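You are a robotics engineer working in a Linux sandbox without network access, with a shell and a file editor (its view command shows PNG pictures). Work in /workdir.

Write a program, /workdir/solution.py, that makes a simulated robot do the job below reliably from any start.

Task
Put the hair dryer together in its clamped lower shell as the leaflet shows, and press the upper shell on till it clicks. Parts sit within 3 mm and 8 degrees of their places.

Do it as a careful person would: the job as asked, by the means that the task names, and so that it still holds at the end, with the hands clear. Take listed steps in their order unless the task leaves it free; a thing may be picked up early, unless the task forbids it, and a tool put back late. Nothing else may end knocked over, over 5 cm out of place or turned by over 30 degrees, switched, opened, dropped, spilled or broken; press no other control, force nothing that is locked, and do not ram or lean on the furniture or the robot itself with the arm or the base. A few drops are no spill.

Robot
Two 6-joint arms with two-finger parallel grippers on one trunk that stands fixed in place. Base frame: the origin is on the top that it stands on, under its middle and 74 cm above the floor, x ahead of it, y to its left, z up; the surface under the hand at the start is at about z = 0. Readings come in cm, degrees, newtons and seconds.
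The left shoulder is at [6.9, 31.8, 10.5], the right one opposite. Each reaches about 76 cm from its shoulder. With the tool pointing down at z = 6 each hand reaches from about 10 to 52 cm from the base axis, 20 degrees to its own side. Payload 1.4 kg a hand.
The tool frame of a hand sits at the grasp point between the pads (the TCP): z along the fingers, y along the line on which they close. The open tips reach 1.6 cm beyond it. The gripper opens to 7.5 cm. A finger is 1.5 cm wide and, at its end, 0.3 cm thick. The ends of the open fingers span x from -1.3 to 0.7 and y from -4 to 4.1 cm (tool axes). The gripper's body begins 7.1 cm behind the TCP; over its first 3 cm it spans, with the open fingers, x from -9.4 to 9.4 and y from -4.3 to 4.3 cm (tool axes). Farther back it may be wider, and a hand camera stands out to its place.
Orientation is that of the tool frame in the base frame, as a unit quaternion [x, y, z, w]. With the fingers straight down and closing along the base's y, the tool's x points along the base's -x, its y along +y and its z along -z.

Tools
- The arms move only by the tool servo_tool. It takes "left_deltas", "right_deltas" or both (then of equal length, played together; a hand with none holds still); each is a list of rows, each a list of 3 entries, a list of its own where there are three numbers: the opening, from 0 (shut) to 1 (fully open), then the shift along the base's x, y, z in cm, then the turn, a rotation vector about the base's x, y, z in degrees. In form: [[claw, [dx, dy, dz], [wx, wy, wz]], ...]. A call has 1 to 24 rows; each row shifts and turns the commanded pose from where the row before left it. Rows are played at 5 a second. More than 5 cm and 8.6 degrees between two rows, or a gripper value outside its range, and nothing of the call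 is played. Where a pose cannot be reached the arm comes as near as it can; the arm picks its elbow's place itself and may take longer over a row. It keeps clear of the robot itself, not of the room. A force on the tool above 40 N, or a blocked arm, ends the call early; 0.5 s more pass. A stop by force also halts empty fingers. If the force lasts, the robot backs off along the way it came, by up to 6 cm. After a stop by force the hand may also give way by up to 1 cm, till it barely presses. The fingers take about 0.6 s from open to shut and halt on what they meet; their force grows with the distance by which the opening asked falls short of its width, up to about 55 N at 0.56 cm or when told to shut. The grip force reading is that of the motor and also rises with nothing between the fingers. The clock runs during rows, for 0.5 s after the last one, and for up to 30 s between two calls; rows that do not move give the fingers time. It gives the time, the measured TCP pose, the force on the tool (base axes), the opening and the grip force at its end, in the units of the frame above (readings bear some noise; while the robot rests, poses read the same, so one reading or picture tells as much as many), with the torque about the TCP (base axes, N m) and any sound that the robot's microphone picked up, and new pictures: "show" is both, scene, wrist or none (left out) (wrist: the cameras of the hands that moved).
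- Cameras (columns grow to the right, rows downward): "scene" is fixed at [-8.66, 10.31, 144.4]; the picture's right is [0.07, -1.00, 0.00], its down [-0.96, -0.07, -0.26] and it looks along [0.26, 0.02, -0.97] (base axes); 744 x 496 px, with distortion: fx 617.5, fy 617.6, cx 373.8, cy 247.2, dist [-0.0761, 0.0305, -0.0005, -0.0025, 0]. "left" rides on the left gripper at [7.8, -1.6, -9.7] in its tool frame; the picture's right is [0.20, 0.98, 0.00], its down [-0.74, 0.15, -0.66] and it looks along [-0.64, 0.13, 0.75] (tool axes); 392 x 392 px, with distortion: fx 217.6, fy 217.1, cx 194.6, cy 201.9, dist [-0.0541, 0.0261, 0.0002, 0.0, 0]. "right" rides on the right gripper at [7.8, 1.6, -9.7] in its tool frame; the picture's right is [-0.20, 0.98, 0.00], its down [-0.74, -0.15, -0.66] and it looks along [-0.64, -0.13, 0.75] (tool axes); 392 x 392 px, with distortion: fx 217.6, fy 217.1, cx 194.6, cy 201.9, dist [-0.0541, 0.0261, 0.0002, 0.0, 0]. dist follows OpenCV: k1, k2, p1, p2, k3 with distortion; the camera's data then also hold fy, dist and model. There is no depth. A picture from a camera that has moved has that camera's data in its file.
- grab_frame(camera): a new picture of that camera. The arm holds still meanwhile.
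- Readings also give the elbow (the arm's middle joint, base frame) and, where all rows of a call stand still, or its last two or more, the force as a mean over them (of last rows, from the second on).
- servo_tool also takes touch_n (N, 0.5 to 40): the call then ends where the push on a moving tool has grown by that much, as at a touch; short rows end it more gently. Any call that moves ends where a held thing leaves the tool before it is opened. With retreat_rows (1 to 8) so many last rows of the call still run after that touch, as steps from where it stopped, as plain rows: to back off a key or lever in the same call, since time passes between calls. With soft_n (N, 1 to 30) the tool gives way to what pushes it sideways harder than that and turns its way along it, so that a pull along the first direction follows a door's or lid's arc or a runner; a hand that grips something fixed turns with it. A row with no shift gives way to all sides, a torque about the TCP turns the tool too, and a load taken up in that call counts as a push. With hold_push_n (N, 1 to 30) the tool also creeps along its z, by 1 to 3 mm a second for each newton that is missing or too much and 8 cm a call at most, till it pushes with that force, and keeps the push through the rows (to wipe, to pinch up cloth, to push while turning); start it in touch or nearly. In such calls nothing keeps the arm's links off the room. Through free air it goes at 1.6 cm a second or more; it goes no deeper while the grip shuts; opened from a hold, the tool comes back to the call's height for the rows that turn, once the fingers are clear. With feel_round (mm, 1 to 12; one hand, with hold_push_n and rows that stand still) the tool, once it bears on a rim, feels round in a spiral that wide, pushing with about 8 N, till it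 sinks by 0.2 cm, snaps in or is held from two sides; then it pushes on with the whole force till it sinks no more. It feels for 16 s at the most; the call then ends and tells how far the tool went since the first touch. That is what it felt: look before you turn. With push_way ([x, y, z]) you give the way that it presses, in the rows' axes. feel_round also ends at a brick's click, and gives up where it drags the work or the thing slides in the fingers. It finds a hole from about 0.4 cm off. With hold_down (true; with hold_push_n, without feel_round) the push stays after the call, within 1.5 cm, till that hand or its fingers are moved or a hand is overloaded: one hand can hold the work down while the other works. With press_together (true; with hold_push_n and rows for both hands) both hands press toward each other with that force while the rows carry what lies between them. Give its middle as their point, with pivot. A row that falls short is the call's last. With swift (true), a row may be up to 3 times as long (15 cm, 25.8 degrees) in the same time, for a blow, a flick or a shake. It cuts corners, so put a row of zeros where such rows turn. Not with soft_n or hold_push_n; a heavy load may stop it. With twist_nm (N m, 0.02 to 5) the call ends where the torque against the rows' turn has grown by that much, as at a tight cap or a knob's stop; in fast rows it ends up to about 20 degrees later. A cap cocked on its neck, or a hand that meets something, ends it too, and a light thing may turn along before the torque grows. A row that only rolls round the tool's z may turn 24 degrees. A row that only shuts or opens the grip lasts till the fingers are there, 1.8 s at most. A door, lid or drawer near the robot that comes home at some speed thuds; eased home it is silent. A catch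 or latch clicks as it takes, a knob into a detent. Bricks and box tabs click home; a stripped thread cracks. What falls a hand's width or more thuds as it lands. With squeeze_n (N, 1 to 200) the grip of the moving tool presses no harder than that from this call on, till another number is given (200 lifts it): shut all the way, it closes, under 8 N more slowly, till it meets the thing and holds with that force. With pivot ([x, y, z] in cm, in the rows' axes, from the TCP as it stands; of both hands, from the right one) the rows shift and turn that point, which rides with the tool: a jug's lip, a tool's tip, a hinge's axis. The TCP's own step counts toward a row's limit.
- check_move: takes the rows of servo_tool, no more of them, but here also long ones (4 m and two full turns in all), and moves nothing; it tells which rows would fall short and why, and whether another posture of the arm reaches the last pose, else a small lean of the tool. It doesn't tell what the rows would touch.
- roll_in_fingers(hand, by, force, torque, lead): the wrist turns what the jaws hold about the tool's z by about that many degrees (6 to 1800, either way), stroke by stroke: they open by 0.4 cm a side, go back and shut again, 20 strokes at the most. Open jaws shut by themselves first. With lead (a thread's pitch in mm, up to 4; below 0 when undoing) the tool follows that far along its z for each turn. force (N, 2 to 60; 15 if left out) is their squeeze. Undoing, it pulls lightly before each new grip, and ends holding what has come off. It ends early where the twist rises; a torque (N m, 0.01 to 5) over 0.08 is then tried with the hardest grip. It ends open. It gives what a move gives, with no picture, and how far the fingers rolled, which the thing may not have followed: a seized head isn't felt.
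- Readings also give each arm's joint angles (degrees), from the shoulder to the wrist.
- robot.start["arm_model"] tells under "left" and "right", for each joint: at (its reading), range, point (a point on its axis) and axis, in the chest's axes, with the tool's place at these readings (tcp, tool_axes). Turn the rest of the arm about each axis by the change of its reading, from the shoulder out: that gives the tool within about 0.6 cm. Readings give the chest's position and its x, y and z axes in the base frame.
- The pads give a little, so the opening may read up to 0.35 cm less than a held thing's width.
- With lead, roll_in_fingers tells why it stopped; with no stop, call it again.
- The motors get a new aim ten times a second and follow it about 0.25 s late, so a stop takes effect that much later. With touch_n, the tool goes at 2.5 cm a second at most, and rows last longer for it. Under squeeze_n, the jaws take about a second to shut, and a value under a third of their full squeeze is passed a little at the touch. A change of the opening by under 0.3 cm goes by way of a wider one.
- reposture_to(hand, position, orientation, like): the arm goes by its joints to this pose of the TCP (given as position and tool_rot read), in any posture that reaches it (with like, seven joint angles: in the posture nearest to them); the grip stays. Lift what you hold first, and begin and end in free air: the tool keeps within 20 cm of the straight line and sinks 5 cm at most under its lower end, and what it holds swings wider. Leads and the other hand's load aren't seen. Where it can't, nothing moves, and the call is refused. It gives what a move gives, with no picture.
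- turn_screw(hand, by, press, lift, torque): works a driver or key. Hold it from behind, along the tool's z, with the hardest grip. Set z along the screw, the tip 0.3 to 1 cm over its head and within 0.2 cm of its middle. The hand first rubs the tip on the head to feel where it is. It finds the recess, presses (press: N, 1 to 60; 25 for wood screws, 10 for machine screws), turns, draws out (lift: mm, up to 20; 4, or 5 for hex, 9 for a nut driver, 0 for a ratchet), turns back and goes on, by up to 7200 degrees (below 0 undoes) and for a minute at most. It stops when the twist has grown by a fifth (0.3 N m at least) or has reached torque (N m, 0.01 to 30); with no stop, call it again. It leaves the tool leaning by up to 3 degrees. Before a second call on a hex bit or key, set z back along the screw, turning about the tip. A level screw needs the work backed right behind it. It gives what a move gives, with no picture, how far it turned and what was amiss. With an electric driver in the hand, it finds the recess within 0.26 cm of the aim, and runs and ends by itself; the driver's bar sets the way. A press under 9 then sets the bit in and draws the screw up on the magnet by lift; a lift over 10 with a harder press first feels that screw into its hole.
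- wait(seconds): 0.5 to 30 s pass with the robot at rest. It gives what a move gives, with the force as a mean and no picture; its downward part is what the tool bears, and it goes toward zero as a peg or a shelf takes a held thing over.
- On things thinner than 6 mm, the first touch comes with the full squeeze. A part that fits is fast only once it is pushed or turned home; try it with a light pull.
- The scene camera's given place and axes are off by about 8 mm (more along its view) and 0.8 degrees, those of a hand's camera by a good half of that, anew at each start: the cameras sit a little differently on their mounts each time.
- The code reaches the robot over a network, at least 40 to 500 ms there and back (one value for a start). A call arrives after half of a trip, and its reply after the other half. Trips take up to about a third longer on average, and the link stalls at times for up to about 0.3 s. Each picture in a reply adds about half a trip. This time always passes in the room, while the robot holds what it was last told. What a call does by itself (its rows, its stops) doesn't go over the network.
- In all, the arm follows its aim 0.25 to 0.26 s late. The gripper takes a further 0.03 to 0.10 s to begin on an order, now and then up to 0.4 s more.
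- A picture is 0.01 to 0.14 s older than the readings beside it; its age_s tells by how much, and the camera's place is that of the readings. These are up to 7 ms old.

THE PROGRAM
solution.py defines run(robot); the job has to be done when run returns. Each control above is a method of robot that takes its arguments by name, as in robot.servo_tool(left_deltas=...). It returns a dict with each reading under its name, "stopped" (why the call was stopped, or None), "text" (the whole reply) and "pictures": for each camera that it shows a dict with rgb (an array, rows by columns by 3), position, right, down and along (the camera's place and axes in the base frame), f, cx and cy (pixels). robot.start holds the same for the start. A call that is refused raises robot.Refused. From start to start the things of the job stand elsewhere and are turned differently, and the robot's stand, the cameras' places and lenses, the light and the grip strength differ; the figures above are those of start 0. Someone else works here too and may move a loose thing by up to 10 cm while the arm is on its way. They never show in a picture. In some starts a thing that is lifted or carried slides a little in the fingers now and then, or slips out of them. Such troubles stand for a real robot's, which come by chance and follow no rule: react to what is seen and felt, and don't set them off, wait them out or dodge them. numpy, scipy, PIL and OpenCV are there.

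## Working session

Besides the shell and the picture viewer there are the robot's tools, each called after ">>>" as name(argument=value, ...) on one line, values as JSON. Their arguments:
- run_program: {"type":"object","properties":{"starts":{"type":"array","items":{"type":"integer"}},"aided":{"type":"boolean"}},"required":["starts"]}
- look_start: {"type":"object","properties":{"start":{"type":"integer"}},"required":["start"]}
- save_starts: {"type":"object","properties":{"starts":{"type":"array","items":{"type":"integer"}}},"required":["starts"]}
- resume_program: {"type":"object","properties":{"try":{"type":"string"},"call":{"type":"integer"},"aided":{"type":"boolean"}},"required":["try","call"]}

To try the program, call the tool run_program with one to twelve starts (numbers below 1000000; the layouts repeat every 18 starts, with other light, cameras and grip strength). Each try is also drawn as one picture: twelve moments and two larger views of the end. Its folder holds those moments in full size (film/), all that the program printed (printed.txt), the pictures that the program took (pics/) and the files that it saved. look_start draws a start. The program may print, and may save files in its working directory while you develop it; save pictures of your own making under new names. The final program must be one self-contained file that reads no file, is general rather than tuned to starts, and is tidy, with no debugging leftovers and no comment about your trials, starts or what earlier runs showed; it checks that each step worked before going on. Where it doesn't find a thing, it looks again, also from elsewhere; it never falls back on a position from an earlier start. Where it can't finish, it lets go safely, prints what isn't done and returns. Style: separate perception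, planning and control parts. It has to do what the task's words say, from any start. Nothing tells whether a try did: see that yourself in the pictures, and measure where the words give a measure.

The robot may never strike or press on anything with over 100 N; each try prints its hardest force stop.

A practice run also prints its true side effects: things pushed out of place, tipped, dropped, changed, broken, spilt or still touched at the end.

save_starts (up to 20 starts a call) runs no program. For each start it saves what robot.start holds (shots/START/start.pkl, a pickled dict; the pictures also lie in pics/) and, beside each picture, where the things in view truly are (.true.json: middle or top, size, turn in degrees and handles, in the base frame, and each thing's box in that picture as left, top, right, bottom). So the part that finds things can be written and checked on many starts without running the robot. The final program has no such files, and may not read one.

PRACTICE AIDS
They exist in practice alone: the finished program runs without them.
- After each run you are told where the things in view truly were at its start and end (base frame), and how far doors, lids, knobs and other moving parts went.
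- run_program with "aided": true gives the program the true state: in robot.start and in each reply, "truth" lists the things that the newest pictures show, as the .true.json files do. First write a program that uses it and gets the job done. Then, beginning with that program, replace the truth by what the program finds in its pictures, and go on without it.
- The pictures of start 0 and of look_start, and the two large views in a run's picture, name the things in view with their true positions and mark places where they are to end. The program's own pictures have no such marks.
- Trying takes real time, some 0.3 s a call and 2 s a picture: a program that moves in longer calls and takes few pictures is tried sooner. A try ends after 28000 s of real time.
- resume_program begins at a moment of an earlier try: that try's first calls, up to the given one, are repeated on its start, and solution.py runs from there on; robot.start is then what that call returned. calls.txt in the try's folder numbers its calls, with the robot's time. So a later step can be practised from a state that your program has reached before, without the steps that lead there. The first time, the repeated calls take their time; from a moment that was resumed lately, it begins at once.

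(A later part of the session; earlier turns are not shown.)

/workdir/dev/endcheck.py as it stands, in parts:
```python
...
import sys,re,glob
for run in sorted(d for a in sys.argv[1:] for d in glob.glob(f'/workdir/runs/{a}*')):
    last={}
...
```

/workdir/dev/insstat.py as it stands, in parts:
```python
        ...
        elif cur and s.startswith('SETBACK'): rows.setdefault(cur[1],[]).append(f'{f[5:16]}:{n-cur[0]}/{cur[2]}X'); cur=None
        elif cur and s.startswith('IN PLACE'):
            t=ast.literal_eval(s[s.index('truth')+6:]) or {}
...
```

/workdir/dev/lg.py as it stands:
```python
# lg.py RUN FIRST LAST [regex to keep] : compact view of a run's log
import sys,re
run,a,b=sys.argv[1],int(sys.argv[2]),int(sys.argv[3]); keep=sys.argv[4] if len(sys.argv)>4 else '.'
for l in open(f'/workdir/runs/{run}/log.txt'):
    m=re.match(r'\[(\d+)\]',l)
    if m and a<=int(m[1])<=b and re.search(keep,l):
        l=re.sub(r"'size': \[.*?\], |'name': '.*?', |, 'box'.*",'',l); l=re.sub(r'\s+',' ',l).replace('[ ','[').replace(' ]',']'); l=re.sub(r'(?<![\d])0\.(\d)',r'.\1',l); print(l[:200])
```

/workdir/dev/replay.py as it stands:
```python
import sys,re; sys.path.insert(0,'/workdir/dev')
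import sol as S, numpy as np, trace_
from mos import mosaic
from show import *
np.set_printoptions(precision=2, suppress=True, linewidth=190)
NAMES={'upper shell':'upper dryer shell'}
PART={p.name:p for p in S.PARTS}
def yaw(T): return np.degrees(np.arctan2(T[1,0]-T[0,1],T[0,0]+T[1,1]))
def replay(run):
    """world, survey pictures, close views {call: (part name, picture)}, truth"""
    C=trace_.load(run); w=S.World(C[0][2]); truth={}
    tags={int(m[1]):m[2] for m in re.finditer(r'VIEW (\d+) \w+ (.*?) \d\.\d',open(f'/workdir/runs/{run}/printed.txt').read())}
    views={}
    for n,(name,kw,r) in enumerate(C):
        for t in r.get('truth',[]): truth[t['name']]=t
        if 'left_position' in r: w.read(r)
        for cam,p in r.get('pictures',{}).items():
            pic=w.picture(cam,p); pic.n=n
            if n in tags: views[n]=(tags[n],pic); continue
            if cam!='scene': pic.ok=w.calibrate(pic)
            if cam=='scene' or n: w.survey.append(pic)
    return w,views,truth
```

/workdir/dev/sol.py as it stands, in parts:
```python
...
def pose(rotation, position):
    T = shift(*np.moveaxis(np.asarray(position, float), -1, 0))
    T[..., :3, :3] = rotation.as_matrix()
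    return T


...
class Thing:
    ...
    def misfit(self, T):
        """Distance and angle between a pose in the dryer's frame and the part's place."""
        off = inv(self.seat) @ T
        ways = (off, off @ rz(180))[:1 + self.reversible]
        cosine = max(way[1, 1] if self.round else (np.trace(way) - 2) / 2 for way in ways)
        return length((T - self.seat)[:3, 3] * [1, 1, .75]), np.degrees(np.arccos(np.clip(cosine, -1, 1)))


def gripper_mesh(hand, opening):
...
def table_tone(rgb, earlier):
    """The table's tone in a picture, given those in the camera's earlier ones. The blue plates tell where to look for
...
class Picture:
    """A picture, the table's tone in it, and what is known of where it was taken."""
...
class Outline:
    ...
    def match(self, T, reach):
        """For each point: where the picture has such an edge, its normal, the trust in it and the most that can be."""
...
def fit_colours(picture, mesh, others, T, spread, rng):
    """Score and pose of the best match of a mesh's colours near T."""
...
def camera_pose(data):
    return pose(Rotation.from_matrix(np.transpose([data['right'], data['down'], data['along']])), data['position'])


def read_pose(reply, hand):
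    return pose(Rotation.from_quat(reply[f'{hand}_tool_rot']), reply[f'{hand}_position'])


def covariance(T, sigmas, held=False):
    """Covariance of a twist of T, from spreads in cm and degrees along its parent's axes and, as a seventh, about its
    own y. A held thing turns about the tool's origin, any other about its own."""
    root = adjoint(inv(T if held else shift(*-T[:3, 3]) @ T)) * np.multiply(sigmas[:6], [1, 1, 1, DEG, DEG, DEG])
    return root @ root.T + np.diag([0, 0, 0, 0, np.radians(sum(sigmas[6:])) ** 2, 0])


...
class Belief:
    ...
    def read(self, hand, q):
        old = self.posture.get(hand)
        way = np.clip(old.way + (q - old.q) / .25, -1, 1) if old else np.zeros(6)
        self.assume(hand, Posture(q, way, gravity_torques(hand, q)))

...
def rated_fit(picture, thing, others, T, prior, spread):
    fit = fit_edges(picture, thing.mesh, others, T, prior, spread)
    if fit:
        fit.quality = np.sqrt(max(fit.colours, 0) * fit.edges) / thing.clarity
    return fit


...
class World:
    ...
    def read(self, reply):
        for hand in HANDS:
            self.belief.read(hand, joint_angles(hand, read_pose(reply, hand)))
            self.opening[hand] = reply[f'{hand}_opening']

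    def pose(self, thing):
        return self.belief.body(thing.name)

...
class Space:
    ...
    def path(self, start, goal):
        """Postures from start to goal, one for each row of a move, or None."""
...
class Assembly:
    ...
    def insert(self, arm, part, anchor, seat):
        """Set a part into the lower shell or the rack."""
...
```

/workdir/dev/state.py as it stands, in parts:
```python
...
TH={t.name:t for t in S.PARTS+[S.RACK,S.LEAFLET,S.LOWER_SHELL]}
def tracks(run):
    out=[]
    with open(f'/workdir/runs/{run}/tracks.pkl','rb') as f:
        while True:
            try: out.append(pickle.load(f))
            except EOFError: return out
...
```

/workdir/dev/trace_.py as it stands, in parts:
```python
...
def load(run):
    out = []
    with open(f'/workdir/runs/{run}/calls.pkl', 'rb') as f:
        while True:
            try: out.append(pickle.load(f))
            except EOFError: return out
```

```bash
cd /workdir && cat src/30_vision.py
```

```text
# ======================================================================================================================
# Perception: pictures, and fitting a shape to a picture
# ======================================================================================================================

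GLARE = 250     # from here on a colour is cut off


class Lens:
    def __init__(self, data):
        self.focal = np.array([data['f'], data.get('fy', data['f'])])
        self.centre = np.array([data['cx'], data['cy']])
        self.distortion = np.array(data.get('dist', np.zeros(5)), float)
        self.size = np.array(data['rgb'].shape[1::-1])

    def _bend(self, x):
        k1, k2, p1, p2, k3 = self.distortion
        r2 = np.minimum((x * x).sum(-1, keepdims=True), 2.5)
        xy = 2 * x[..., :1] * x[..., 1:]
        return x * (1 + r2 * (k1 + r2 * (k2 + r2 * k3))) + xy * [p1, p2] + (r2 + 2 * x * x) * [p2, p1]

    def project(self, points):
        return self._bend(points[..., :2] / np.maximum(points[..., 2:], .01)) * self.focal + self.centre

    def rays(self, uv):
        goal = x = (uv - self.centre) / self.focal
        for _ in range(5):
            x = x + goal - self._bend(x)
        return np.concatenate([x, np.ones_like(x[..., :1])], -1)

    def inside(self, uv, border=2):
        return ((uv >= border) & (uv <= self.size - 1 - border)).all(-1)

    def slopes(self, T, points):
        """Change of the points' pixels (n, 2, 6) with a twist of their frame T."""
        P = apply(T, points)
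        g = np.eye(2) * (self.focal / P[:, 2:])[:, None]
        g = np.concatenate([g, -g @ P[:, :2, None] / P[:, 2:, None]], -1) @ T[:3, :3]
        return np.concatenate([g, np.cross(points[:, None], g)], -1)


def sample(image, uv):
    uv = uv.astype(np.float32)
    return cv2.remap(image, uv[..., 0], uv[..., 1], cv2.INTER_LINEAR, borderMode=cv2.BORDER_REPLICATE)


def tone_of(rgb):
    log = np.log(rgb + 12)
    return np.stack([log.mean(-1), log[..., 0] - log[..., 1], log[..., 1] - log[..., 2]], -1)


def colour_of(tone):
    log = tone[..., 1:2] * [1, 0, 0] - tone[..., 2:] * [0, 0, 1]
    return np.exp(log - log.mean(-1, keepdims=True) + tone[..., :1]) - 12


def table_tone(rgb, earlier):
    """The table's tone in a picture, given those in the camera's earlier ones. The blue plates tell where to look for
    it, and what it is where it is glaring."""
    colours = cv2.blur(rgb.astype(np.float32), (3, 3))[::3, ::3].reshape(-1, 3)
    glaring = colours.max(1) > GLARE
    tones = tone_of(colours[~glaring])
    tone = usual = np.median(earlier, 0) if earlier else tone_of(PAINT_RGB[PAINT['table']])
    blue = tones[(length(tones[:, 1:] - tone[1:] + .33) < .16) & (tones[:, 0] > 4.3)]
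    if len(blue) > 200:
        tone = np.r_[np.percentile(blue[:, 0], 60) + .5, np.median(blue[:, 1:], 0) + .335]
    for _ in range(3):
        alike = tones[(length(tones[:, 1:] - tone[1:]) < .035) & (tones[:, 0] > 4.6)]
        if len(alike) > 500:
            tone = np.r_[tone[0] if glaring.sum() > len(alike) / 2 else np.percentile(alike[:, 0], 60), np.median(alike[:, 1:], 0)]
    return usual if len(earlier) > 3 and length((tone - usual)[1:]) > .03 else tone


class Picture:
    """A picture, the table's tone in it, and what is known of where it was taken."""

    def __init__(self, camera, data, table):
        self.camera, self.lens, self.raw, self.table = camera, Lens(data), data['rgb'], table
        self.pose = self.posture = self.gripper = None
        self.cover = np.full(self.raw.shape[:2], np.inf, np.float32)

    @cached_property
    def palette(self):
        """The colour of each paint in full light."""
        return colour_of(tone_of(PAINT_RGB) - tone_of(PAINT_RGB[PAINT['table']]) + self.table)

    @cached_property
    def paints(self):
        """For each paint, how likely each pixel is to show it, from 0 to 255."""
        tones, odds = tone_of(cv2.GaussianBlur(self.raw.astype(np.float32), (0, 0), .6)), []
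        for mean, spread in np.array(list(TONES.values())):
            lit = mean + self.table + np.outer([-.8, 0, .8], [spread[0], 0, 0])
            spread = (spread * [.75, 1, 1]).astype(np.float32)
            odds.append(sum((1 + np.square((tones - tone) / spread).sum(-1) / 8) ** -5.5 / (3 * spread.prod())
                            for tone in tone_of(np.minimum(colour_of(lit), 255)).astype(np.float32)))
        return np.tensordot(255 * PAINT_TONES, odds / (np.sum(odds, 0) + .5), 1).astype(np.uint8)

    def cover_with_balls(self, centres, radii):
        """Note how near the robot is in each pixel."""
        P = apply(inv(self.pose), centres)
        for k in np.argsort(-P[:, 2]):
            if P[k, 2] > 1.5 * radii[k] and length(P[k, :2]) < 2 * P[k, 2]:
                radius = 1.1 * self.lens.focal[0] * radii[k] * length(P[k]) / P[k, 2] ** 2 + 2
                cv2.circle(self.cover, self.lens.project(P[k]).astype(int), int(radius), float(P[k, 2]), -1)

    def silhouette(self, solids, margin):
        """Mask of solids that are given in the camera's frame."""
        mask = np.zeros(self.cover.shape, np.uint8)
        for vertices, faces, _ in solids:
            uv = np.clip(self.lens.project(vertices), -3000, 3000).round().astype(np.int32)
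            for face in faces[(vertices[faces, 2] > .5).all(1)]:
                cv2.fillConvexPoly(mask, uv[face], 1)
        return cv2.dilate(mask, np.ones((2 * margin + 1,) * 2, np.uint8)) > 0

    def shows(self, points):
        """Which points of the camera's frame are in the picture and not behind an arm."""
        uv = self.lens.project(points)
        column, row = np.moveaxis(np.clip(uv, 0, self.lens.size - 1).astype(int), -1, 0)
        return self.lens.inside(uv, 3) & (points[..., 2] > 2) & (points[..., 2] < self.cover[row, column])


def cast(rays, bodies, up):
    """Depth, body number, paint and light of what each ray (z = 1) meets. Bodies are (mesh, pose in the camera)."""
    triangles, marks = [], []
    for k, (mesh, T) in enumerate(bodies):
        corners, normals = apply(T, mesh.vertices)[mesh.faces], mesh.normals @ T[:3, :3].T
        front = ((normals * corners[:, 0]).sum(1) < -1e-4) & (corners[..., 2].max(1) > .5)
        triangles.append(corners[front])
        marks.append(np.c_[np.full(front.sum(), k), mesh.paints[front], .6 + .4 * np.clip(normals[front] @ up, -.4, 1)])
    triangles, marks = np.concatenate(triangles), np.concatenate(marks)
    flat = triangles[..., :2] / np.maximum(triangles[..., 2:], 1e-3)
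    low, high = flat.min(1), flat.max(1)
    inverse = inv(triangles.swapaxes(1, 2)).astype(np.float32)

    depth, met = np.full(len(rays), np.inf), np.tile([-1., PAINT['table'], 1.], (len(rays), 1))
    tile = np.floor(rays[:, :2] / .16) @ [1, 1000]
    for group in (np.flatnonzero(tile == k) for k in np.unique(tile)):
        near = np.flatnonzero(((low <= rays[group, :2].max(0)) & (high >= rays[group, :2].min(0))).all(1))
        if len(near):
            weights = inverse[near] @ rays[group].T.astype(np.float32)
            nearness = np.where(weights.min(1) >= -1e-6, weights.sum(1), 0)
            hit = nearness.max(0) > 0
            depth[group[hit]], met[group[hit]] = 1 / nearness.max(0)[hit], marks[near[nearness.argmax(0)[hit]]]
    return depth, met[:, 0].astype(int), met[:, 1].astype(int), met[:, 2]


def thinned(items, limit):
    return items[np.linspace(0, len(items) - 1, min(limit, len(items))).astype(int)]


class Outline:
    """The points on a mesh's edges that a picture should show, with what lies `gap` pixels to either side."""

    def __init__(self, picture, mesh, T, others, gap, limit):
        self.picture = picture
        front = ((mesh.points - inv(T)[:3, 3])[:, None] * mesh.normals[mesh.sides]).sum(-1) < 0
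        edge = (front[:, 0] != front[:, 1]) | mesh.sharp & front[:, 0]
        chosen = thinned(np.flatnonzero(edge & picture.shows(apply(T, mesh.points))), limit)
        self.points, self.runs = mesh.points[chosen], mesh.runs[chosen]
        P, (uv, normal, span) = apply(T, self.points), self.place(T)
        rays = np.concatenate([P / P[:, 2:], *(picture.lens.rays(uv + side * gap * normal) for side in (1, -1))])
        met = cast(rays, [(mesh, T), *others], picture.pose[2, :3])
        depth, owner, paint, light = (values.reshape(3, -1) for values in met)
        seen = ~((owner > 0) & (depth < P[:, 2] - .15)).any(0) & (depth[0] > P[:, 2] - .06) & (span > .4)
        self.points, self.runs, self.weight = self.points[seen], self.runs[seen], np.minimum(span[seen] / 3, 1.5)
        self.own, self.paint, self.light = owner[1:, seen] == 0, paint[1:, seen], light[1:, seen]

    def place(self, T):
        """Pixel, normal and length in pixels of each piece of edge."""
        uv = self.picture.lens.project(apply(T, self.points))
        run = (self.picture.lens.project(apply(T, self.points + .05 * self.runs)) - uv) / .05
        return uv, unit(run[:, ::-1] * [1, -1]), length(run)

    def match(self, T, reach):
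        """For each point: where the picture has such an edge, its normal, the trust in it and the most that can be."""
        uv, normal, _ = self.place(T)
        offsets = np.arange(-reach - 1, reach + 1.01, .5)
        across = uv[:, None] + offsets[:, None] * normal[:, None]
        rgb, gain = self.picture.raw.astype(np.float32), np.exp(5.25 - min(self.picture.table[0], 5.4))
        profile = sum(sample(rgb, across + k * normal[:, None, ::-1] * [1, -1]) for k in (-.8, .8)) / 2
        painted = np.minimum(self.picture.palette[self.paint] * self.light[..., None], 255)
        sides = np.where(self.own[..., None], painted, [profile[:, -1], profile[:, 0]])
        step, slope = gain * (sides[0] - sides[1]), gain * (profile[:, 2:] - profile[:, :-2])
        alike = (unit(slope - .5 * slope.mean(-1, keepdims=True)) * unit(step - .5 * step.mean(-1, keepdims=True))[:, None]).sum(-1)
        strength = length(slope)
        before, peak, after = strength[:, :-2], strength[:, 1:-1], strength[:, 2:]
        clear = np.clip(peak / (.25 * length(step)[:, None] + 1e-6), 0, 1.5) * np.clip(alike[:, 1:-1] / .4 - .4, 0, 1)
        merit = (peak >= before) * (peak > after) * (peak > 3) * clear * np.exp(-.5 * (offsets[2:-2] / reach) ** 2)
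        best = np.arange(len(uv)), merit.argmax(1)
        bulge = np.minimum(before[best] - 2 * peak[best] + after[best], -1e-6)
        found = offsets[2:-2][best[1]] + np.clip(.25 * (before[best] - after[best]) / bulge, -.5, .5)
        due = self.weight * (length(step) > 14) * self.own.any(0)
        trust = due * (merit[best] > .15) * np.minimum(peak[best] / 14, 1) * np.minimum(2 * clear[best], 1)
        return uv + found[:, None] * normal, normal, trust, due


class Stencil:
    """Probes that a mesh's paints should fill, on its faces and inside its outline, and should not fill outside it."""

    def __init__(self, picture, mesh, T, others):
        self.picture, self.T = picture, T
        middle = apply(T, mesh.middle)
        radius = picture.lens.focal[0] * mesh.radius / max(middle[2], mesh.radius)
        self.gap = np.clip(radius / 10, 1.2, 3.5)
        outline = Outline(picture, mesh, T, others, self.gap, 500)
        uv, normal, _ = outline.place(T)
        differ = (PAINT_TONES[outline.paint[0]] * PAINT_TONES[outline.paint[1]]).sum(1) == 0
        side, k = np.nonzero(outline.own & (differ | ~outline.own[::-1]))
        self.size = outline.weight[k].sum()
        if len(k) < 10:
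            self.size = 0
            return
        side, k = thinned(side, 120), thinned(k, 120)
        inward, weight = self.gap * normal[k] * (1 - 2 * side[:, None]), .6 * outline.weight[k] / outline.weight[k].sum()

        mesh_uv = grid(*(np.linspace(low, high, 15)[1:-1] for low, high in zip(uv.min(0), uv.max(0))))
        rays = picture.lens.rays(mesh_uv)
        depth, owner, paint, _ = cast(rays, [(mesh, T), *others], picture.pose[2, :3])
        on = np.flatnonzero(owner == 0)
        on = on[picture.shows(rays[on] * depth[on, None])]
        self.points = np.concatenate([outline.points[k]] * 2 + [apply(inv(T), rays[on] * depth[on, None])])
        self.uv = np.concatenate([uv[k] + inward, uv[k] - inward, mesh_uv[on]])
        self.paint = np.concatenate([outline.paint[side, k]] * 2 + [paint[on]])
        self.weight = np.r_[weight, -weight * differ[k], np.full(len(on), .4 / max(len(on), 1))]

    def scores(self, uv):
        column, row = (np.clip(uv[..., k] + .5, 0, self.picture.lens.size[k] - 1).astype(int) for k in (0, 1))
        return self.picture.paints[self.paint, row, column] @ (self.weight / 255).astype(np.float32)

    def search(self, spread, rng):
        """Score and pose of the best place within a covariance, and how many pixels away that is."""
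        slopes = self.picture.lens.slopes(self.T, self.points).astype(np.float32)
        values, vectors = np.linalg.eigh(spread)
        root = vectors * np.sqrt(np.maximum(values, 0))
        pixels = (slopes @ root).reshape(-1, 6).astype(np.float32)
        values, vectors = np.linalg.eigh(pixels.T @ pixels / len(self.uv))
        count = int(np.clip(8 * np.sqrt(1 + values / self.gap ** 2).prod(), 100, 5000))
        tries = np.vstack([np.zeros(6), 1.2 * rng.normal(size=(count, 6))])
        for width in (1., .7, .45, .25, None):
            moves = (tries.astype(np.float32) @ pixels.T).reshape(len(tries), -1, 2)
            scores = self.scores(self.uv.astype(np.float32) + moves)
            order = np.argsort(.004 * np.square(tries).sum(1) - scores)
            if width:
                noise = rng.normal(size=(240, 6)) / np.sqrt(2 + 3 * values / (width * self.gap) ** 2) @ vectors.T
                tries = np.vstack([tries[order[:8]], np.tile(tries[order[:8]], (30, 1)) + noise])
        best = order[0]
        return scores[best], self.T @ twist(root @ tries[best]), length(moves[best]).mean()


@dataclass
class Fit:
    T: np.ndarray            # the mesh's pose in the camera
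    information: np.ndarray  # what the picture alone says about a twist of that pose ...
    pull: np.ndarray         # ... and where it would take it
    colours: float           # how well the colours agree, up to 1
    edges: float             # share of the expected edges that are there
    size: float              # how much outline is in view
    quality: float = 0.      # both agreements against those of a good picture


def fit_edges(picture, mesh, others, T, prior, spread, reaches=(3, 2, 1.5, 1.5)):
    """Draw a pose T onto the picture's edges, against a prior pose with that covariance."""
    for k, reach in enumerate(reaches):
        if k % 2 == 0:
            outline = Outline(picture, mesh, T, others, 1.1, 2500)
            if len(outline.points) < 10:
                return None
        goal, normal, trust, due = outline.match(T, reach)
        scale = max(.5, reach / 3.3)
        for _ in range(3):
            miss = ((goal - picture.lens.project(apply(T, outline.points))) * normal).sum(1)
            weight = trust / (scale ** 2 + miss ** 2) * min(1, 2 / np.sqrt(trust.sum() + 1e-9))
            J = (picture.lens.slopes(T, outline.points) * normal[..., None]).sum(1)
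            information, pull = J.T @ (J * weight[:, None]), J.T @ (weight * miss)
            change = np.linalg.solve(spread @ information + np.eye(6), spread @ pull + untwist(inv(T) @ prior))
            T, miss, pull = T @ twist(change), miss - J @ change, pull - information @ change
    stencil = Stencil(picture, mesh, T, others)
    edges = np.minimum(1.5 * trust, due)[abs(miss) < .8].sum() / (due.sum() + 1e-9)
    return Fit(T, information, pull, stencil.scores(stencil.uv) if stencil.size else 0., edges, due.sum())


def fit_colours(picture, mesh, others, T, spread, rng):
    """Score and pose of the best match of a mesh's colours near T."""
    score = -1.
    for share in (1., .15):
        stencil = Stencil(picture, mesh, T, others)
        if not stencil.size:
            break
        score, T, pixels = stencil.search(share * spread, rng)
        if pixels < 3 * stencil.gap:
            break
    return score, T


# ======================================================================================================================
# Perception: the filter over arms, cameras and things
# ======================================================================================================================

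def camera_pose(data):
    return pose(Rotation.from_matrix(np.transpose([data['right'], data['down'], data['along']])), data['position'])


def read_pose(reply, hand):
    return pose(Rotation.from_quat(reply[f'{hand}_tool_rot']), reply[f'{hand}_position'])


def covariance(T, sigmas, held=False):
    """Covariance of a twist of T, from spreads in cm and degrees along its parent's axes and, as a seventh, about its
    own y. A held thing turns about the tool's origin, any other about its own."""
    root = adjoint(inv(T if held else shift(*-T[:3, 3]) @ T)) * np.multiply(sigmas[:6], [1, 1, 1, DEG, DEG, DEG])
    return root @ root.T + np.diag([0, 0, 0, 0, np.radians(sum(sigmas[6:])) ** 2, 0])


@dataclass
class Posture:
    """An arm's joint readings, the way each joint last moved, and the torque of gravity on it."""
    q: np.ndarray
    way: np.ndarray
    load: np.ndarray


class Belief:
    """Extended Kalman filter. A joint is off from its reading by an offset, sag, play and a passing slack."""
    SLACK = .09

    def __init__(self, start):
        self.x, self.P = np.zeros(0), np.zeros((0, 0))
        self.index, self.origin, self.holder, self.posture = {}, {}, {}, {}
        for hand in HANDS:
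            for term, sigmas in (('offset', [2.] * 6), ('sag', [0, .12, .15, .6, .6, .6]), ('play', [.15] * 6),
                                 ('slack', [self.SLACK] * 6), ('stand', [.2, .2, .3])):
                self._reset((hand, term), np.diag(np.square(sigmas)))
            mount = inv(read_pose(start, hand)) @ camera_pose(start['pictures'][hand])
            self.put((hand, 'mount'), mount, [.5, .5, .5, .6, .6, .6])
        self.put('scene', camera_pose(start['pictures']['scene']), [.8, .8, 1.2, .7, .7, .7])

    def _reset(self, key, spread):
        if key not in self.index:
            self.index[key] = np.arange(len(spread)) + len(self.x)
            self.x, self.P = np.pad(self.x, (0, len(spread))), np.pad(self.P, (0, len(spread)))
        at = self.index[key]
        self.x[at], self.P[at], self.P[:, at] = 0, 0, 0
        self.P[np.ix_(at, at)] = spread

    def put(self, key, T, sigmas, holder=None):
        """Start afresh with a body at T, on the table or in a hand."""
        self._reset(key, covariance(T, sigmas, holder))
        self.origin[key], self.holder[key] = T, holder

    def spread(self, key, sigmas):
        return covariance(self.local(key), sigmas, self.holder[key])

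    def loosen(self, key, sigmas):
        """Allow for a body having moved by about that much along its parent's axes."""
        self.P[np.ix_(self.index[key], self.index[key])] += self.spread(key, sigmas)

    def slacken(self, hand, degrees):
        """Allow for an arm's joints being off by about that much more in this posture."""
        self.P[self.index[hand, 'slack'], self.index[hand, 'slack']] += degrees ** 2

    def read(self, hand, q):
        old = self.posture.get(hand)
        way = np.clip(old.way + (q - old.q) / .25, -1, 1) if old else np.zeros(6)
        self.assume(hand, Posture(q, way, gravity_torques(hand, q)))

    def assume(self, hand, posture):
        change = abs(posture.q - self.posture.get(hand, posture).q)
        at, kept = self.index[hand, 'slack'], np.exp(-change / 6 - change.max() / 30)
        self.x[at] *= kept
        self.P[at] *= kept[:, None]
        self.P[:, at] *= kept
        self.P[at, at] += self.SLACK ** 2 * (1 - kept ** 2)
        self.posture[hand] = posture

    def _value(self, key, x):
        return (self.x if x is None else x)[..., self.index[key]]

    def joint_error(self, hand, load, x=None):
        offset, sag, play, slack = (self._value((hand, term), x) for term in ('offset', 'sag', 'play', 'slack'))
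        return offset + sag * load + play * self.posture[hand].way + slack

    def joints(self, hand, x=None):
        return self.posture[hand].q + self.joint_error(hand, self.posture[hand].load, x)

    def tool(self, hand, x=None):
        return shift(*np.moveaxis(self._value((hand, 'stand'), x), -1, 0)) @ tool_pose(hand, self.joints(hand, x))

    def joints_for(self, hand, T):
        return joint_angles(hand, shift(*-self._value((hand, 'stand'), None)) @ T)

    def readings_at(self, hand, q):
        """What the joints read when they truly are at q."""
        return q - self.joint_error(hand, gravity_torques(hand, q))

    def local(self, key, x=None):
        return self.origin[key] @ twist(self._value(key, x))

    def body(self, key, x=None):
        return self.tool(self.holder[key], x) @ self.local(key, x) if self.holder[key] else self.local(key, x)

    def camera(self, name, x=None):
        return self.tool(name, x) @ self.local((name, 'mount'), x) if name in HANDS else self.local(name, x)

    def linearise(self, relation):
        """A pose that depends on the state, and the change of its twist with the state."""
        T = relation(self.x)
        return T, untwist(inv(T) @ relation(self.x + 1e-4 * np.eye(len(self.x)))).T * 1e4

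    def predict(self, relation):
        T, G = self.linearise(relation)
        return T, G @ self.P @ G.T

    def absorb(self, relation, T, information, pull=np.zeros(6)):
        """Take in a measurement of such a pose."""
        before = self.x
        for _ in range(2):
            predicted, G = self.linearise(relation)
            gain = self.P @ G.T @ inv(np.eye(6) + information @ G @ self.P @ G.T)
            self.x = before + gain @ (pull - information @ (untwist(inv(T) @ predicted) - G @ (self.x - before)))
        self.P = self.P - gain @ information @ G @ self.P
        self.P = (self.P + self.P.T) / 2

    def hand_over(self, key, holder):
        """From now on a body moves with that hand, or with none."""
        T, G = self.linearise(lambda x: inv(self.tool(holder, x)) @ self.body(key, x) if holder else self.body(key, x))
        change = np.eye(len(self.x))
        change[self.index[key]] = G
        self.P, self.x[self.index[key]] = change @ self.P @ change.T, 0
        self.origin[key], self.holder[key] = T, holder
```

```bash
cd /workdir && rm -f tmp/a.png && python dev/tv.py 022_start44 140 280 heater z && python - <<'EOF'
import re,glob,collections
rows=collections.defaultdict(list)
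for f in sorted(sum((glob.glob(f'runs/{p}*/log.txt') for p in '016 017 018 019 021 022'.split()),[])):
    cur=None
    for l in open(f):
        m=re.match(r'\[(\d+)\] +(.*)',l)
        if not m: continue
        s=m[2]
        if s.startswith('INSERT') and 'lower shell' in s: cur=' '.join(s.split()[2:4]); z=None
        elif cur and s.startswith('lower'): z=float(s[s.index('[')+1:].split()[2])
        elif cur and s.startswith('opening'): rows[cur].append(z); cur=None
        elif s.startswith('SETBACK'): cur=None
for k,v in rows.items(): print(k,sorted(v))
EOF
```

```text
heater coil [-0.48, -0.46, -0.33, -0.32, -0.29, -0.25, -0.25, -0.21, -0.19, -0.16, -0.15, -0.1, -0.09, -0.09, -0.08, -0.08, -0.07, -0.06, -0.06, -0.05, -0.05, -0.05, -0.05, -0.0, 0.01, 0.04, 0.06, 0.1, 0.44]
fan motor [-0.46, -0.2, -0.15, -0.14, -0.13, -0.09, -0.09, -0.08, -0.07, -0.05, -0.04, -0.03, -0.03, -0.0, 0.02, 0.03, 0.05, 0.05, 0.06, 0.08, 0.09]
nozzle grille [-0.41, -0.38, -0.25, -0.23, -0.23, -0.22, -0.19, -0.17, -0.16, -0.16, -0.15, -0.15, -0.15, -0.14, -0.14, -0.12, -0.12, -0.12, -0.1, -0.09, -0.07, -0.06, -0.04, -0.03, 0.11, 0.22, 0.63]
lint filter [-0.14, -0.14, -0.14, -0.14, -0.11, -0.09, -0.07, -0.04, -0.03, -0.03, -0.01, 0.0, 0.01, 0.04, 0.05, 0.26]
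intake grille [-0.33, -0.17, -0.15, -0.11, -0.08, -0.07, -0.07, -0.05, -0.04, -0.03, -0.03, -0.02, -0.01, 0.04, 0.06, 0.1, 0.19, 0.3, 0.68]
cool-air button [-0.42, -0.25, -0.25, -0.23, -0.21, -0.19, -0.19, -0.14]
heat switch [-0.28, -0.27, -0.23, -0.22, -0.15, -0.14, -0.1]
speed switch [-0.32, -0.2, -0.16, -0.15, -0.14, -0.13, -0.1]
capacitor lower [-0.35, -0.29, -0.28, -0.26, -0.21, -0.16, -0.07]
cord sleeve [-0.09, -0.07, 0.0, 0.01, 0.05, 0.06, 0.24]
upper shell [-0.08, -0.05, -0.03, 0.06, 0.06]
```

View /workdir/tmp/a.png

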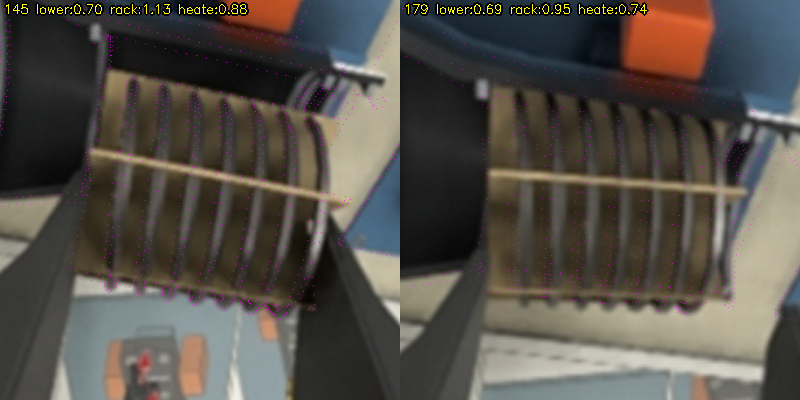

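```bash
cd /workdir && cat > tmp/w1.py <<'EOF'
# wide re-fit of every first picture after an insertion
import sys,re,glob,ast; sys.path.insert(0,'dev')
from state import *
name=sys.argv[1]; part=TH[name]
for run in sorted(d[5:] for a in sys.argv[2:] for d in glob.glob(f'runs/{a}*')):
    try: L=open(f'runs/{run}/log.txt').read().splitlines()
    except: continue
    ns=[];cur=False
    for l in L:
        if 'INSERT' in l: cur=name in l and 'lower shell' in l
        if cur and 'IN PLACE' in l: ns.append((int(l[1:l.index(']')]),ast.literal_eval(l[l.index('truth')+6:]))); cur=False
    if not ns: continue
    C=trace_.load(run); TR=tracks(run)
    for n,t in ns:
        rec={r[2]:r for r in TR if r[0]==n}
        if name not in rec or 'lower shell' not in rec: continue
        cam=rec[name][1]; data=C[n][2]['pictures'][cam]; tones=[]
        for m in range(0,n,max(1,1)):
            d=C[m][2].get('pictures',{}).get(cam)
            if d is not None and len(tones)<8: tones.append(S.table_tone(d['rgb'],tones))
        pic=S.Picture(cam,data,S.table_tone(data['rgb'],tones)); Ts=rec['lower shell'][4]; pic.pose=S.inv(Ts)
        op=[C[m][2][cam+'_opening'] for m in range(n) if cam+'_opening' in C[m][2]][-1]
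        mount=S.inv(S.read_pose(C[0][2],cam))@S.camera_pose(C[0][2]['pictures'][cam])
        others=[(S.LOWER_SHELL.mesh,Ts),(S.gripper_mesh(cam,op),S.inv(mount))]
        out=[]; rng=np.random.default_rng(0)
        T=rec[name][3]; W=pic.pose@T
        for sig in ([.08,.08,.1,1,1,1],[.15,.15,.25,4,4,3]):
            sp=S.covariance(W,sig)
            f=S.rated_fit(pic,part,others,S.fit_colours(pic,part.mesh,others,T,sp,rng)[1],T,sp)
            D=pic.pose@f.T; out.append('q%.2f %s %s'%(f.quality,(D-part.seat)[:3,3],np.round(part.misfit(D),2)))
        print(run,n,*out,t['centre'],t['tilt'],round((t['foot_top_z'][1]-t['foot_top_z'][0])/2,2),sep=' | ',flush=True)
EOF
OMP_NUM_THREADS=1 python tmp/w1.py "heater coil" 017 018 019 021 022
```

```text
017_start14 | 60 | q1.00 [ 0.   -0.03 -0.02] [0.04 0.51] | q0.99 [ 0.01 -0.03 -0.04] [0.04 0.84] | [40.5, 27.6, 5.2] | 0 | 2.65Traceback (most recent call last):
  File "/workdir/tmp/w1.py", line 13, in <module>
    C=trace_.load(run); TR=tracks(run)
  File "/workdir/dev/trace_.py", line 28, in load
    with open(f'/workdir/runs/{run}/calls.pkl', 'rb') as f:
         ~~~~^^^^^^^^^^^^^^^^^^^^^^^^^^^^^^^^^^^^^^^^
FileNotFoundError: [Errno 2] No such file or directory: '/workdir/runs/017_start19/calls.pkl'
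```

```bash
cd /workdir && df -h . | tail -1; ls runs/*/calls.pkl | tr '\n' ' '; sed -i 's/    if not ns: continue/    import os\n    if not ns or not os.path.exists(f"runs\/{run}\/calls.pkl"): continue/' tmp/w1.py && OMP_NUM_THREADS=1 python tmp/w1.py "heater coil" 017 018 019 021 022
```

```text
/dev/vda        252G  2.8G   79G   4% /
runs/008_start0/calls.pkl runs/008_start11/calls.pkl runs/008_start13/calls.pkl runs/008_start15/calls.pkl runs/008_start3/calls.pkl runs/008_start5/calls.pkl runs/008_start8/calls.pkl runs/008_start9/calls.pkl runs/010_start1/calls.pkl runs/010_start12/calls.pkl runs/011_start12/calls.pkl runs/012_start12/calls.pkl runs/013_start14/calls.pkl runs/014_start26/calls.pkl runs/014_start30/calls.pkl runs/014_start32/calls.pkl runs/014_start33/calls.pkl runs/014_start35/calls.pkl runs/016_start26/calls.pkl runs/016_start27/calls.pkl runs/017_start14/calls.pkl runs/017_start32/calls.pkl runs/017_start33/calls.pkl runs/021_start44/calls.pkl runs/021_start46/calls.pkl runs/021_start47/calls.pkl runs/021_start49/calls.pkl runs/022_start44/calls.pkl runs/022_start46/calls.pkl runs/022_start47/calls.pkl runs/022_start50/calls.pkl 017_start14 | 60 | q1.00 [ 0.   -0.03 -0.02] [0.04 0.51] | q0.99 [ 0.01 -0.03 -0.04] [0.04 0.84] | [40.5, 27.6, 5.2] | 0 | 2.65
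017_start32 | 67 | q0.86 [-0.19  0.08  0.31] [0.32 2.03] | q0.90 [-0.21  0.09  0.34] [0.34 2.08] | [40.5, 27.5, 5.2] | 3 | 2.75
017_start33 | 103 | q0.88 [-0.06  0.06  0.08] [0.1  0.63] | q0.85 [-0.17  0.06  0.17] [0.22 3.17] | [40.5, 27.6, 5.2] | 58 | 3.55
021_start44 | 103 | q0.86 [ 0.07 -0.07 -0.14] [0.14 0.35] | q0.87 [ 0.01 -0.06 -0.05] [0.08 4.13] | [40.5, 27.6, 5.2] | 0 | 2.65
021_start46 | 100 | q0.93 [-0.04 -0.22 -0.09] [0.24 1.75] | q1.01 [-0.05 -0.12  0.03] [0.13 6.91] | [35.5, 32.6, 5.1] | 83 | 2.9
021_start47 | 59 | q1.01 [-0.01 -0.02  0.02] [0.03 0.45] | q0.86 [-0.03 -0.01 -0.  ] [0.03 4.56] | [35.5, 32.6, 5.2] | 1 | 2.65
021_start49 | 63 | q0.87 [-0.01 -0.07  0.09] [0.1  1.33] | q0.89 [-0.03 -0.01  0.1 ] [0.08 3.39] | [35.5, 17.7, 5.2] | 2 | 2.65
022_start44 | 179 | q0.75 [-0.08 -0.08 -0.23] [0.21 2.1 ] | q0.76 [-0.15 -0.04 -0.25] [0.24 3.4 ] | [40.5, 27.7, 5.4] | 10 | 3.25
022_start46 | 113 | q0.82 [ 0.03 -0.02 -0.13] [0.11 0.72] | q0.82 [ 0.06  0.03 -0.18] [0.15 5.63] | [35.5, 32.6, 5.1] | 8 | 2.9
022_start47 | 60 | q0.99 [ 0.04 -0.   -0.06] [0.06 0.34] | q0.98 [ 0.01 -0.   -0.05] [0.04 0.37] | [35.5, 32.6, 5.2] | 0 | 2.65
022_start50 | 102 | q0.62 [-0.01 -0.13  0.59] [0.46 1.34] | q0.75 [-0.19  0.03  0.26] [0.27 5.7 ] | [40.5, 27.6, 5.1] | 8 | 2.95
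```

```bash
cd /workdir && rm -f tmp/a.png && python dev/tv.py 022_start44 585 640 nozzle z && python dev/lg.py 022_start44 277 300 | cut -c1-200; python dev/lg.py 022_start44 300 592 'track|open|INSERT|SETB' | cut -c1-200
```

```text
[277] track 277 lower shell q.66 c.74 e.40 n349 d[-0. .08 -.12 .05 .09 .04] 
[277] track 277 rack q1.14 c.99 e.89 n188 d[-.06 -.09 -.02 -.05 .12 -.07] 
[277] track 275 nozzle grille q.81 c.65 e.69 n34 d[.05 -.09 -.01 -.57 -.15 -.66] at [48.33 32.73 .29] y-41 err [.93 -.17 -.31] y49 (t83) 
[277] recognise nozzle grille [275, 277] q.84 at [48.33 32.73 .29] y-41 err [.93 -.17 -.31] y49 (t83) 12s 
[277] ROUTE nozzle grille left lean44 w5.1 to [32. 39.] > left lean30 w.4 to [41. 31.] 20.1 (3s) 
[277] PICK left nozzle grille t None 
[279] settle [-.03 .08 .27 .78 -.58 -.47] F [.7 0. .9] o 5.6 
[280] settle [-.02 0. .17 .42 -.31 -.37] F [.1 .2 1.2] o 5.6 
[281] track 281 lower shell FAIL 
[281] track 281 rack q1.10 c.91 e.89 n144 d[-.03 -.02 -.13 -.02 .17 -.11] 
[281] track 281 nozzle grille q.74 c.62 e.59 n97 d[.06 .03 .09 1.32 .86 -2.] at [48.37 32.76 .4] y-45 err [.97 -.14 -.2] y45 (t83) 
[282] settle [-.07 .14 .13 -.93 -.05 .87] F [-.7 .9 .4] o 5.6 
[283] settle [-.15 .04 .04 -.32 .29 .47] F [-.2 .9 2.] o 5.6 
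[284] settle [-.1 -.09 -.04 -.05 .29 -.12] F [-3.3 -1.3 -.3] o 5.6 
[285] track 285 lower shell q.62 c.81 e.32 n383 d[-.02 -.03 -.07 .03 .07 -.07] 
[285] track 285 rack q.96 c.78 e.80 n205 d[-.02 -.08 -.01 -.07 .08 -.04] 
[285] track 285 nozzle grille q.75 c.59 e.64 n95 d[.01 -.01 0. -.22 .01 .41] at [48.38 32.75 .42] y-44 err [.98 -.15 -.18] y46 (t83) 
[286] settle [.17 .09 .11 .34 -.68 -.64] F [2.8 .8 1.3] o 5.6 
[287] settle [.06 .05 -.1 .31 -.33 -.34] F [.2 -.1 .6] o 5.6 
[288] opening left .00 -> 4.99 grip 33.8 
[290] track 290 lower shell q.66 c.86 e.35 n453 d[-.21 -.13 -.06 -.13 .38 -.1] 
[290] track 290 rack q.65 c.61 e.47 n179 d[.03 .01 .02 .09 -.07 -.1] 
[290] track 290 nozzle grille q.92 c.83 e.68 n86 d[.05 -.06 .1 -.91 -1.31 .09] at [48.29 32.75 3.05] y-43 err [1.09 .05 .05] y45 (t83) loc [-.14 -.02 -.1 -.52 -1.63 .63] 
[290] ROUTE nozzle grille left lean45 w5.1 to [32. 39.] > left lean30 w.4 to [41. 31.] 9.9 (18s) 
[290] INSERT left nozzle grille rack t None 
[293] track 293 rack q1.15 c.97 e.92 n659 d[.01 .02 -.04 -.04 .04 .12] 
[293] track 293 nozzle grille q.83 c.87 e.53 n88 d[-.01 -.01 .04 .18 .01 -.12] at [31.62 38.73 6.27] y-179 err [1.02 .03 -.23] y2 (t40) loc [-.13 -.02 -.13 -.62 -1.48 .75] 
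[294] settle [-.27 -.33 -.21 -.4 .38 -.16] F [-2.3 1.9 -.2] o 4.99 
[295] settle [-.23 .02 -.15 -.28 .1 .26] F [-2.7 1.1 -.5] o 4.99 
[296] settle [-.01 .05 -.05 -.4 -.01 .03] F [.9 -1.3 -.6] o 4.99 
[297] line_up [.01 .05 3.04 -.38 .05 -.11] F [-.6 -.8 .1] o 4.99 
[298] line_up [.18 -0. 2.91 -.51 -.42 -.13] F [-.5 -.2 2.3] o 4.99 
[299] line_up [.07 .11 2.7 .17 -.17 0.] F [.3 0. .1] o 4.99 
[300] track 300 rack q1.14 c.95 e.92 n592 d[.07 -.07 -0. -.03 -.03 -.05] 
[300] track 300 nozzle grille q.90 c.84 e.64 n88 d[-.01 -.01 .02 -.01 .03 -.06] at [32.43 39.13 5.61] y179 err [1.03 -.07 -.19] y0 (t41) loc [-.12 -.02 -.16 -.64 -1.51 .81] 
[300] track 300 rack q1.14 c.95 e.92 n592 d[.07 -.07 -0. -.03 -.03 -.05] 
[300] track 300 nozzle grille q.90 c.84 e.64 n88 d[-.01 -.01 .02 -.01 .03 -.06] at [32.43 39.13 5.61] y179 err [1.03 -.07 -.19] y0 (t41) loc [-.12 -.02 -.16 -.64 -1.51 .81] 
[363] track 363 rack q1.13 c.96 e.90 n598 d[-.05 .03 .04 .06 -.01 .08] 
[363] track 363 nozzle grille q.92 c.84 e.68 n88 d[-.01 -.01 .03 -.03 .01 -.11] at [32.51 38.92 5.56] y179 err [1.01 -.08 -.14] y0 (t40) loc [-.11 -.03 -.18 -.7 -1.56 .89] 
[428] track 428 rack q1.13 c.96 e.89 n595 d[.02 -.02 .02 -.06 -.15 .1] 
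[428] track 428 nozzle grille q.92 c.86 e.66 n89 d[-0. 0. .02 -.08 .01 -.1] at [32.49 38.9 5.53] y180 err [.99 -.1 -.17] y2 (t40) loc [-.09 -.03 -.2 -.75 -1.67 .95] 
[485] SETBACK the nozzle grille did not go in 
[487] INSERT left nozzle grille lower shell t 784.2 
[491] track 491 lower shell q.74 c.85 e.43 n744 d[-.04 -.13 -.18 .01 .03 -.17] 
[491] track 491 nozzle grille q.82 c.85 e.53 n90 d[0. .06 .01 1.69 .04 .04] at [41.32 31.73 9.] y4 err [.82 -.07 -.1] y5 (t30) loc [-.08 -.03 -.26 -.76 -3.37 .92] 
[500] track 500 lower shell q.84 c.90 e.53 n743 d[.03 .06 -.13 .05 -.03 .09] 
[500] track 500 nozzle grille q.90 c.89 e.62 n90 d[0. -.01 .02 -.29 -.01 -.02] at [41.56 31.17 7.51] y-1 err [.86 .07 .01] y1 (t30) loc [-.07 -.03 -.26 -.77 -3.08 .95] 
[553] track 553 lower shell q.83 c.89 e.51 n756 d[-.01 -.02 -.13 .03 -.01 -.03] 
[553] track 553 nozzle grille q.80 c.93 e.47 n76 d[-0. .04 .15 -2.55 -.07 -.04] at [41.43 31.29 7.86] y-4 err [.83 .09 .16] y-2 (t30) loc [-.08 -.03 -.38 -.78 -.53 1.02] 
[588] opening left 5.62 -> 5.56 grip .1 
[590] track 590 lower shell q.84 c.84 e.57 n761 d[-.15 -.15 -.09 -.09 .21 -.18] 
[590] track 590 nozzle grille q.93 c.88 e.66 n70 d[.05 .08 .23 3.07 -.02 -.1] at [41.59 31.37 6.17] y5 err [1.09 .17 1.07] y6 (t25) 
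```

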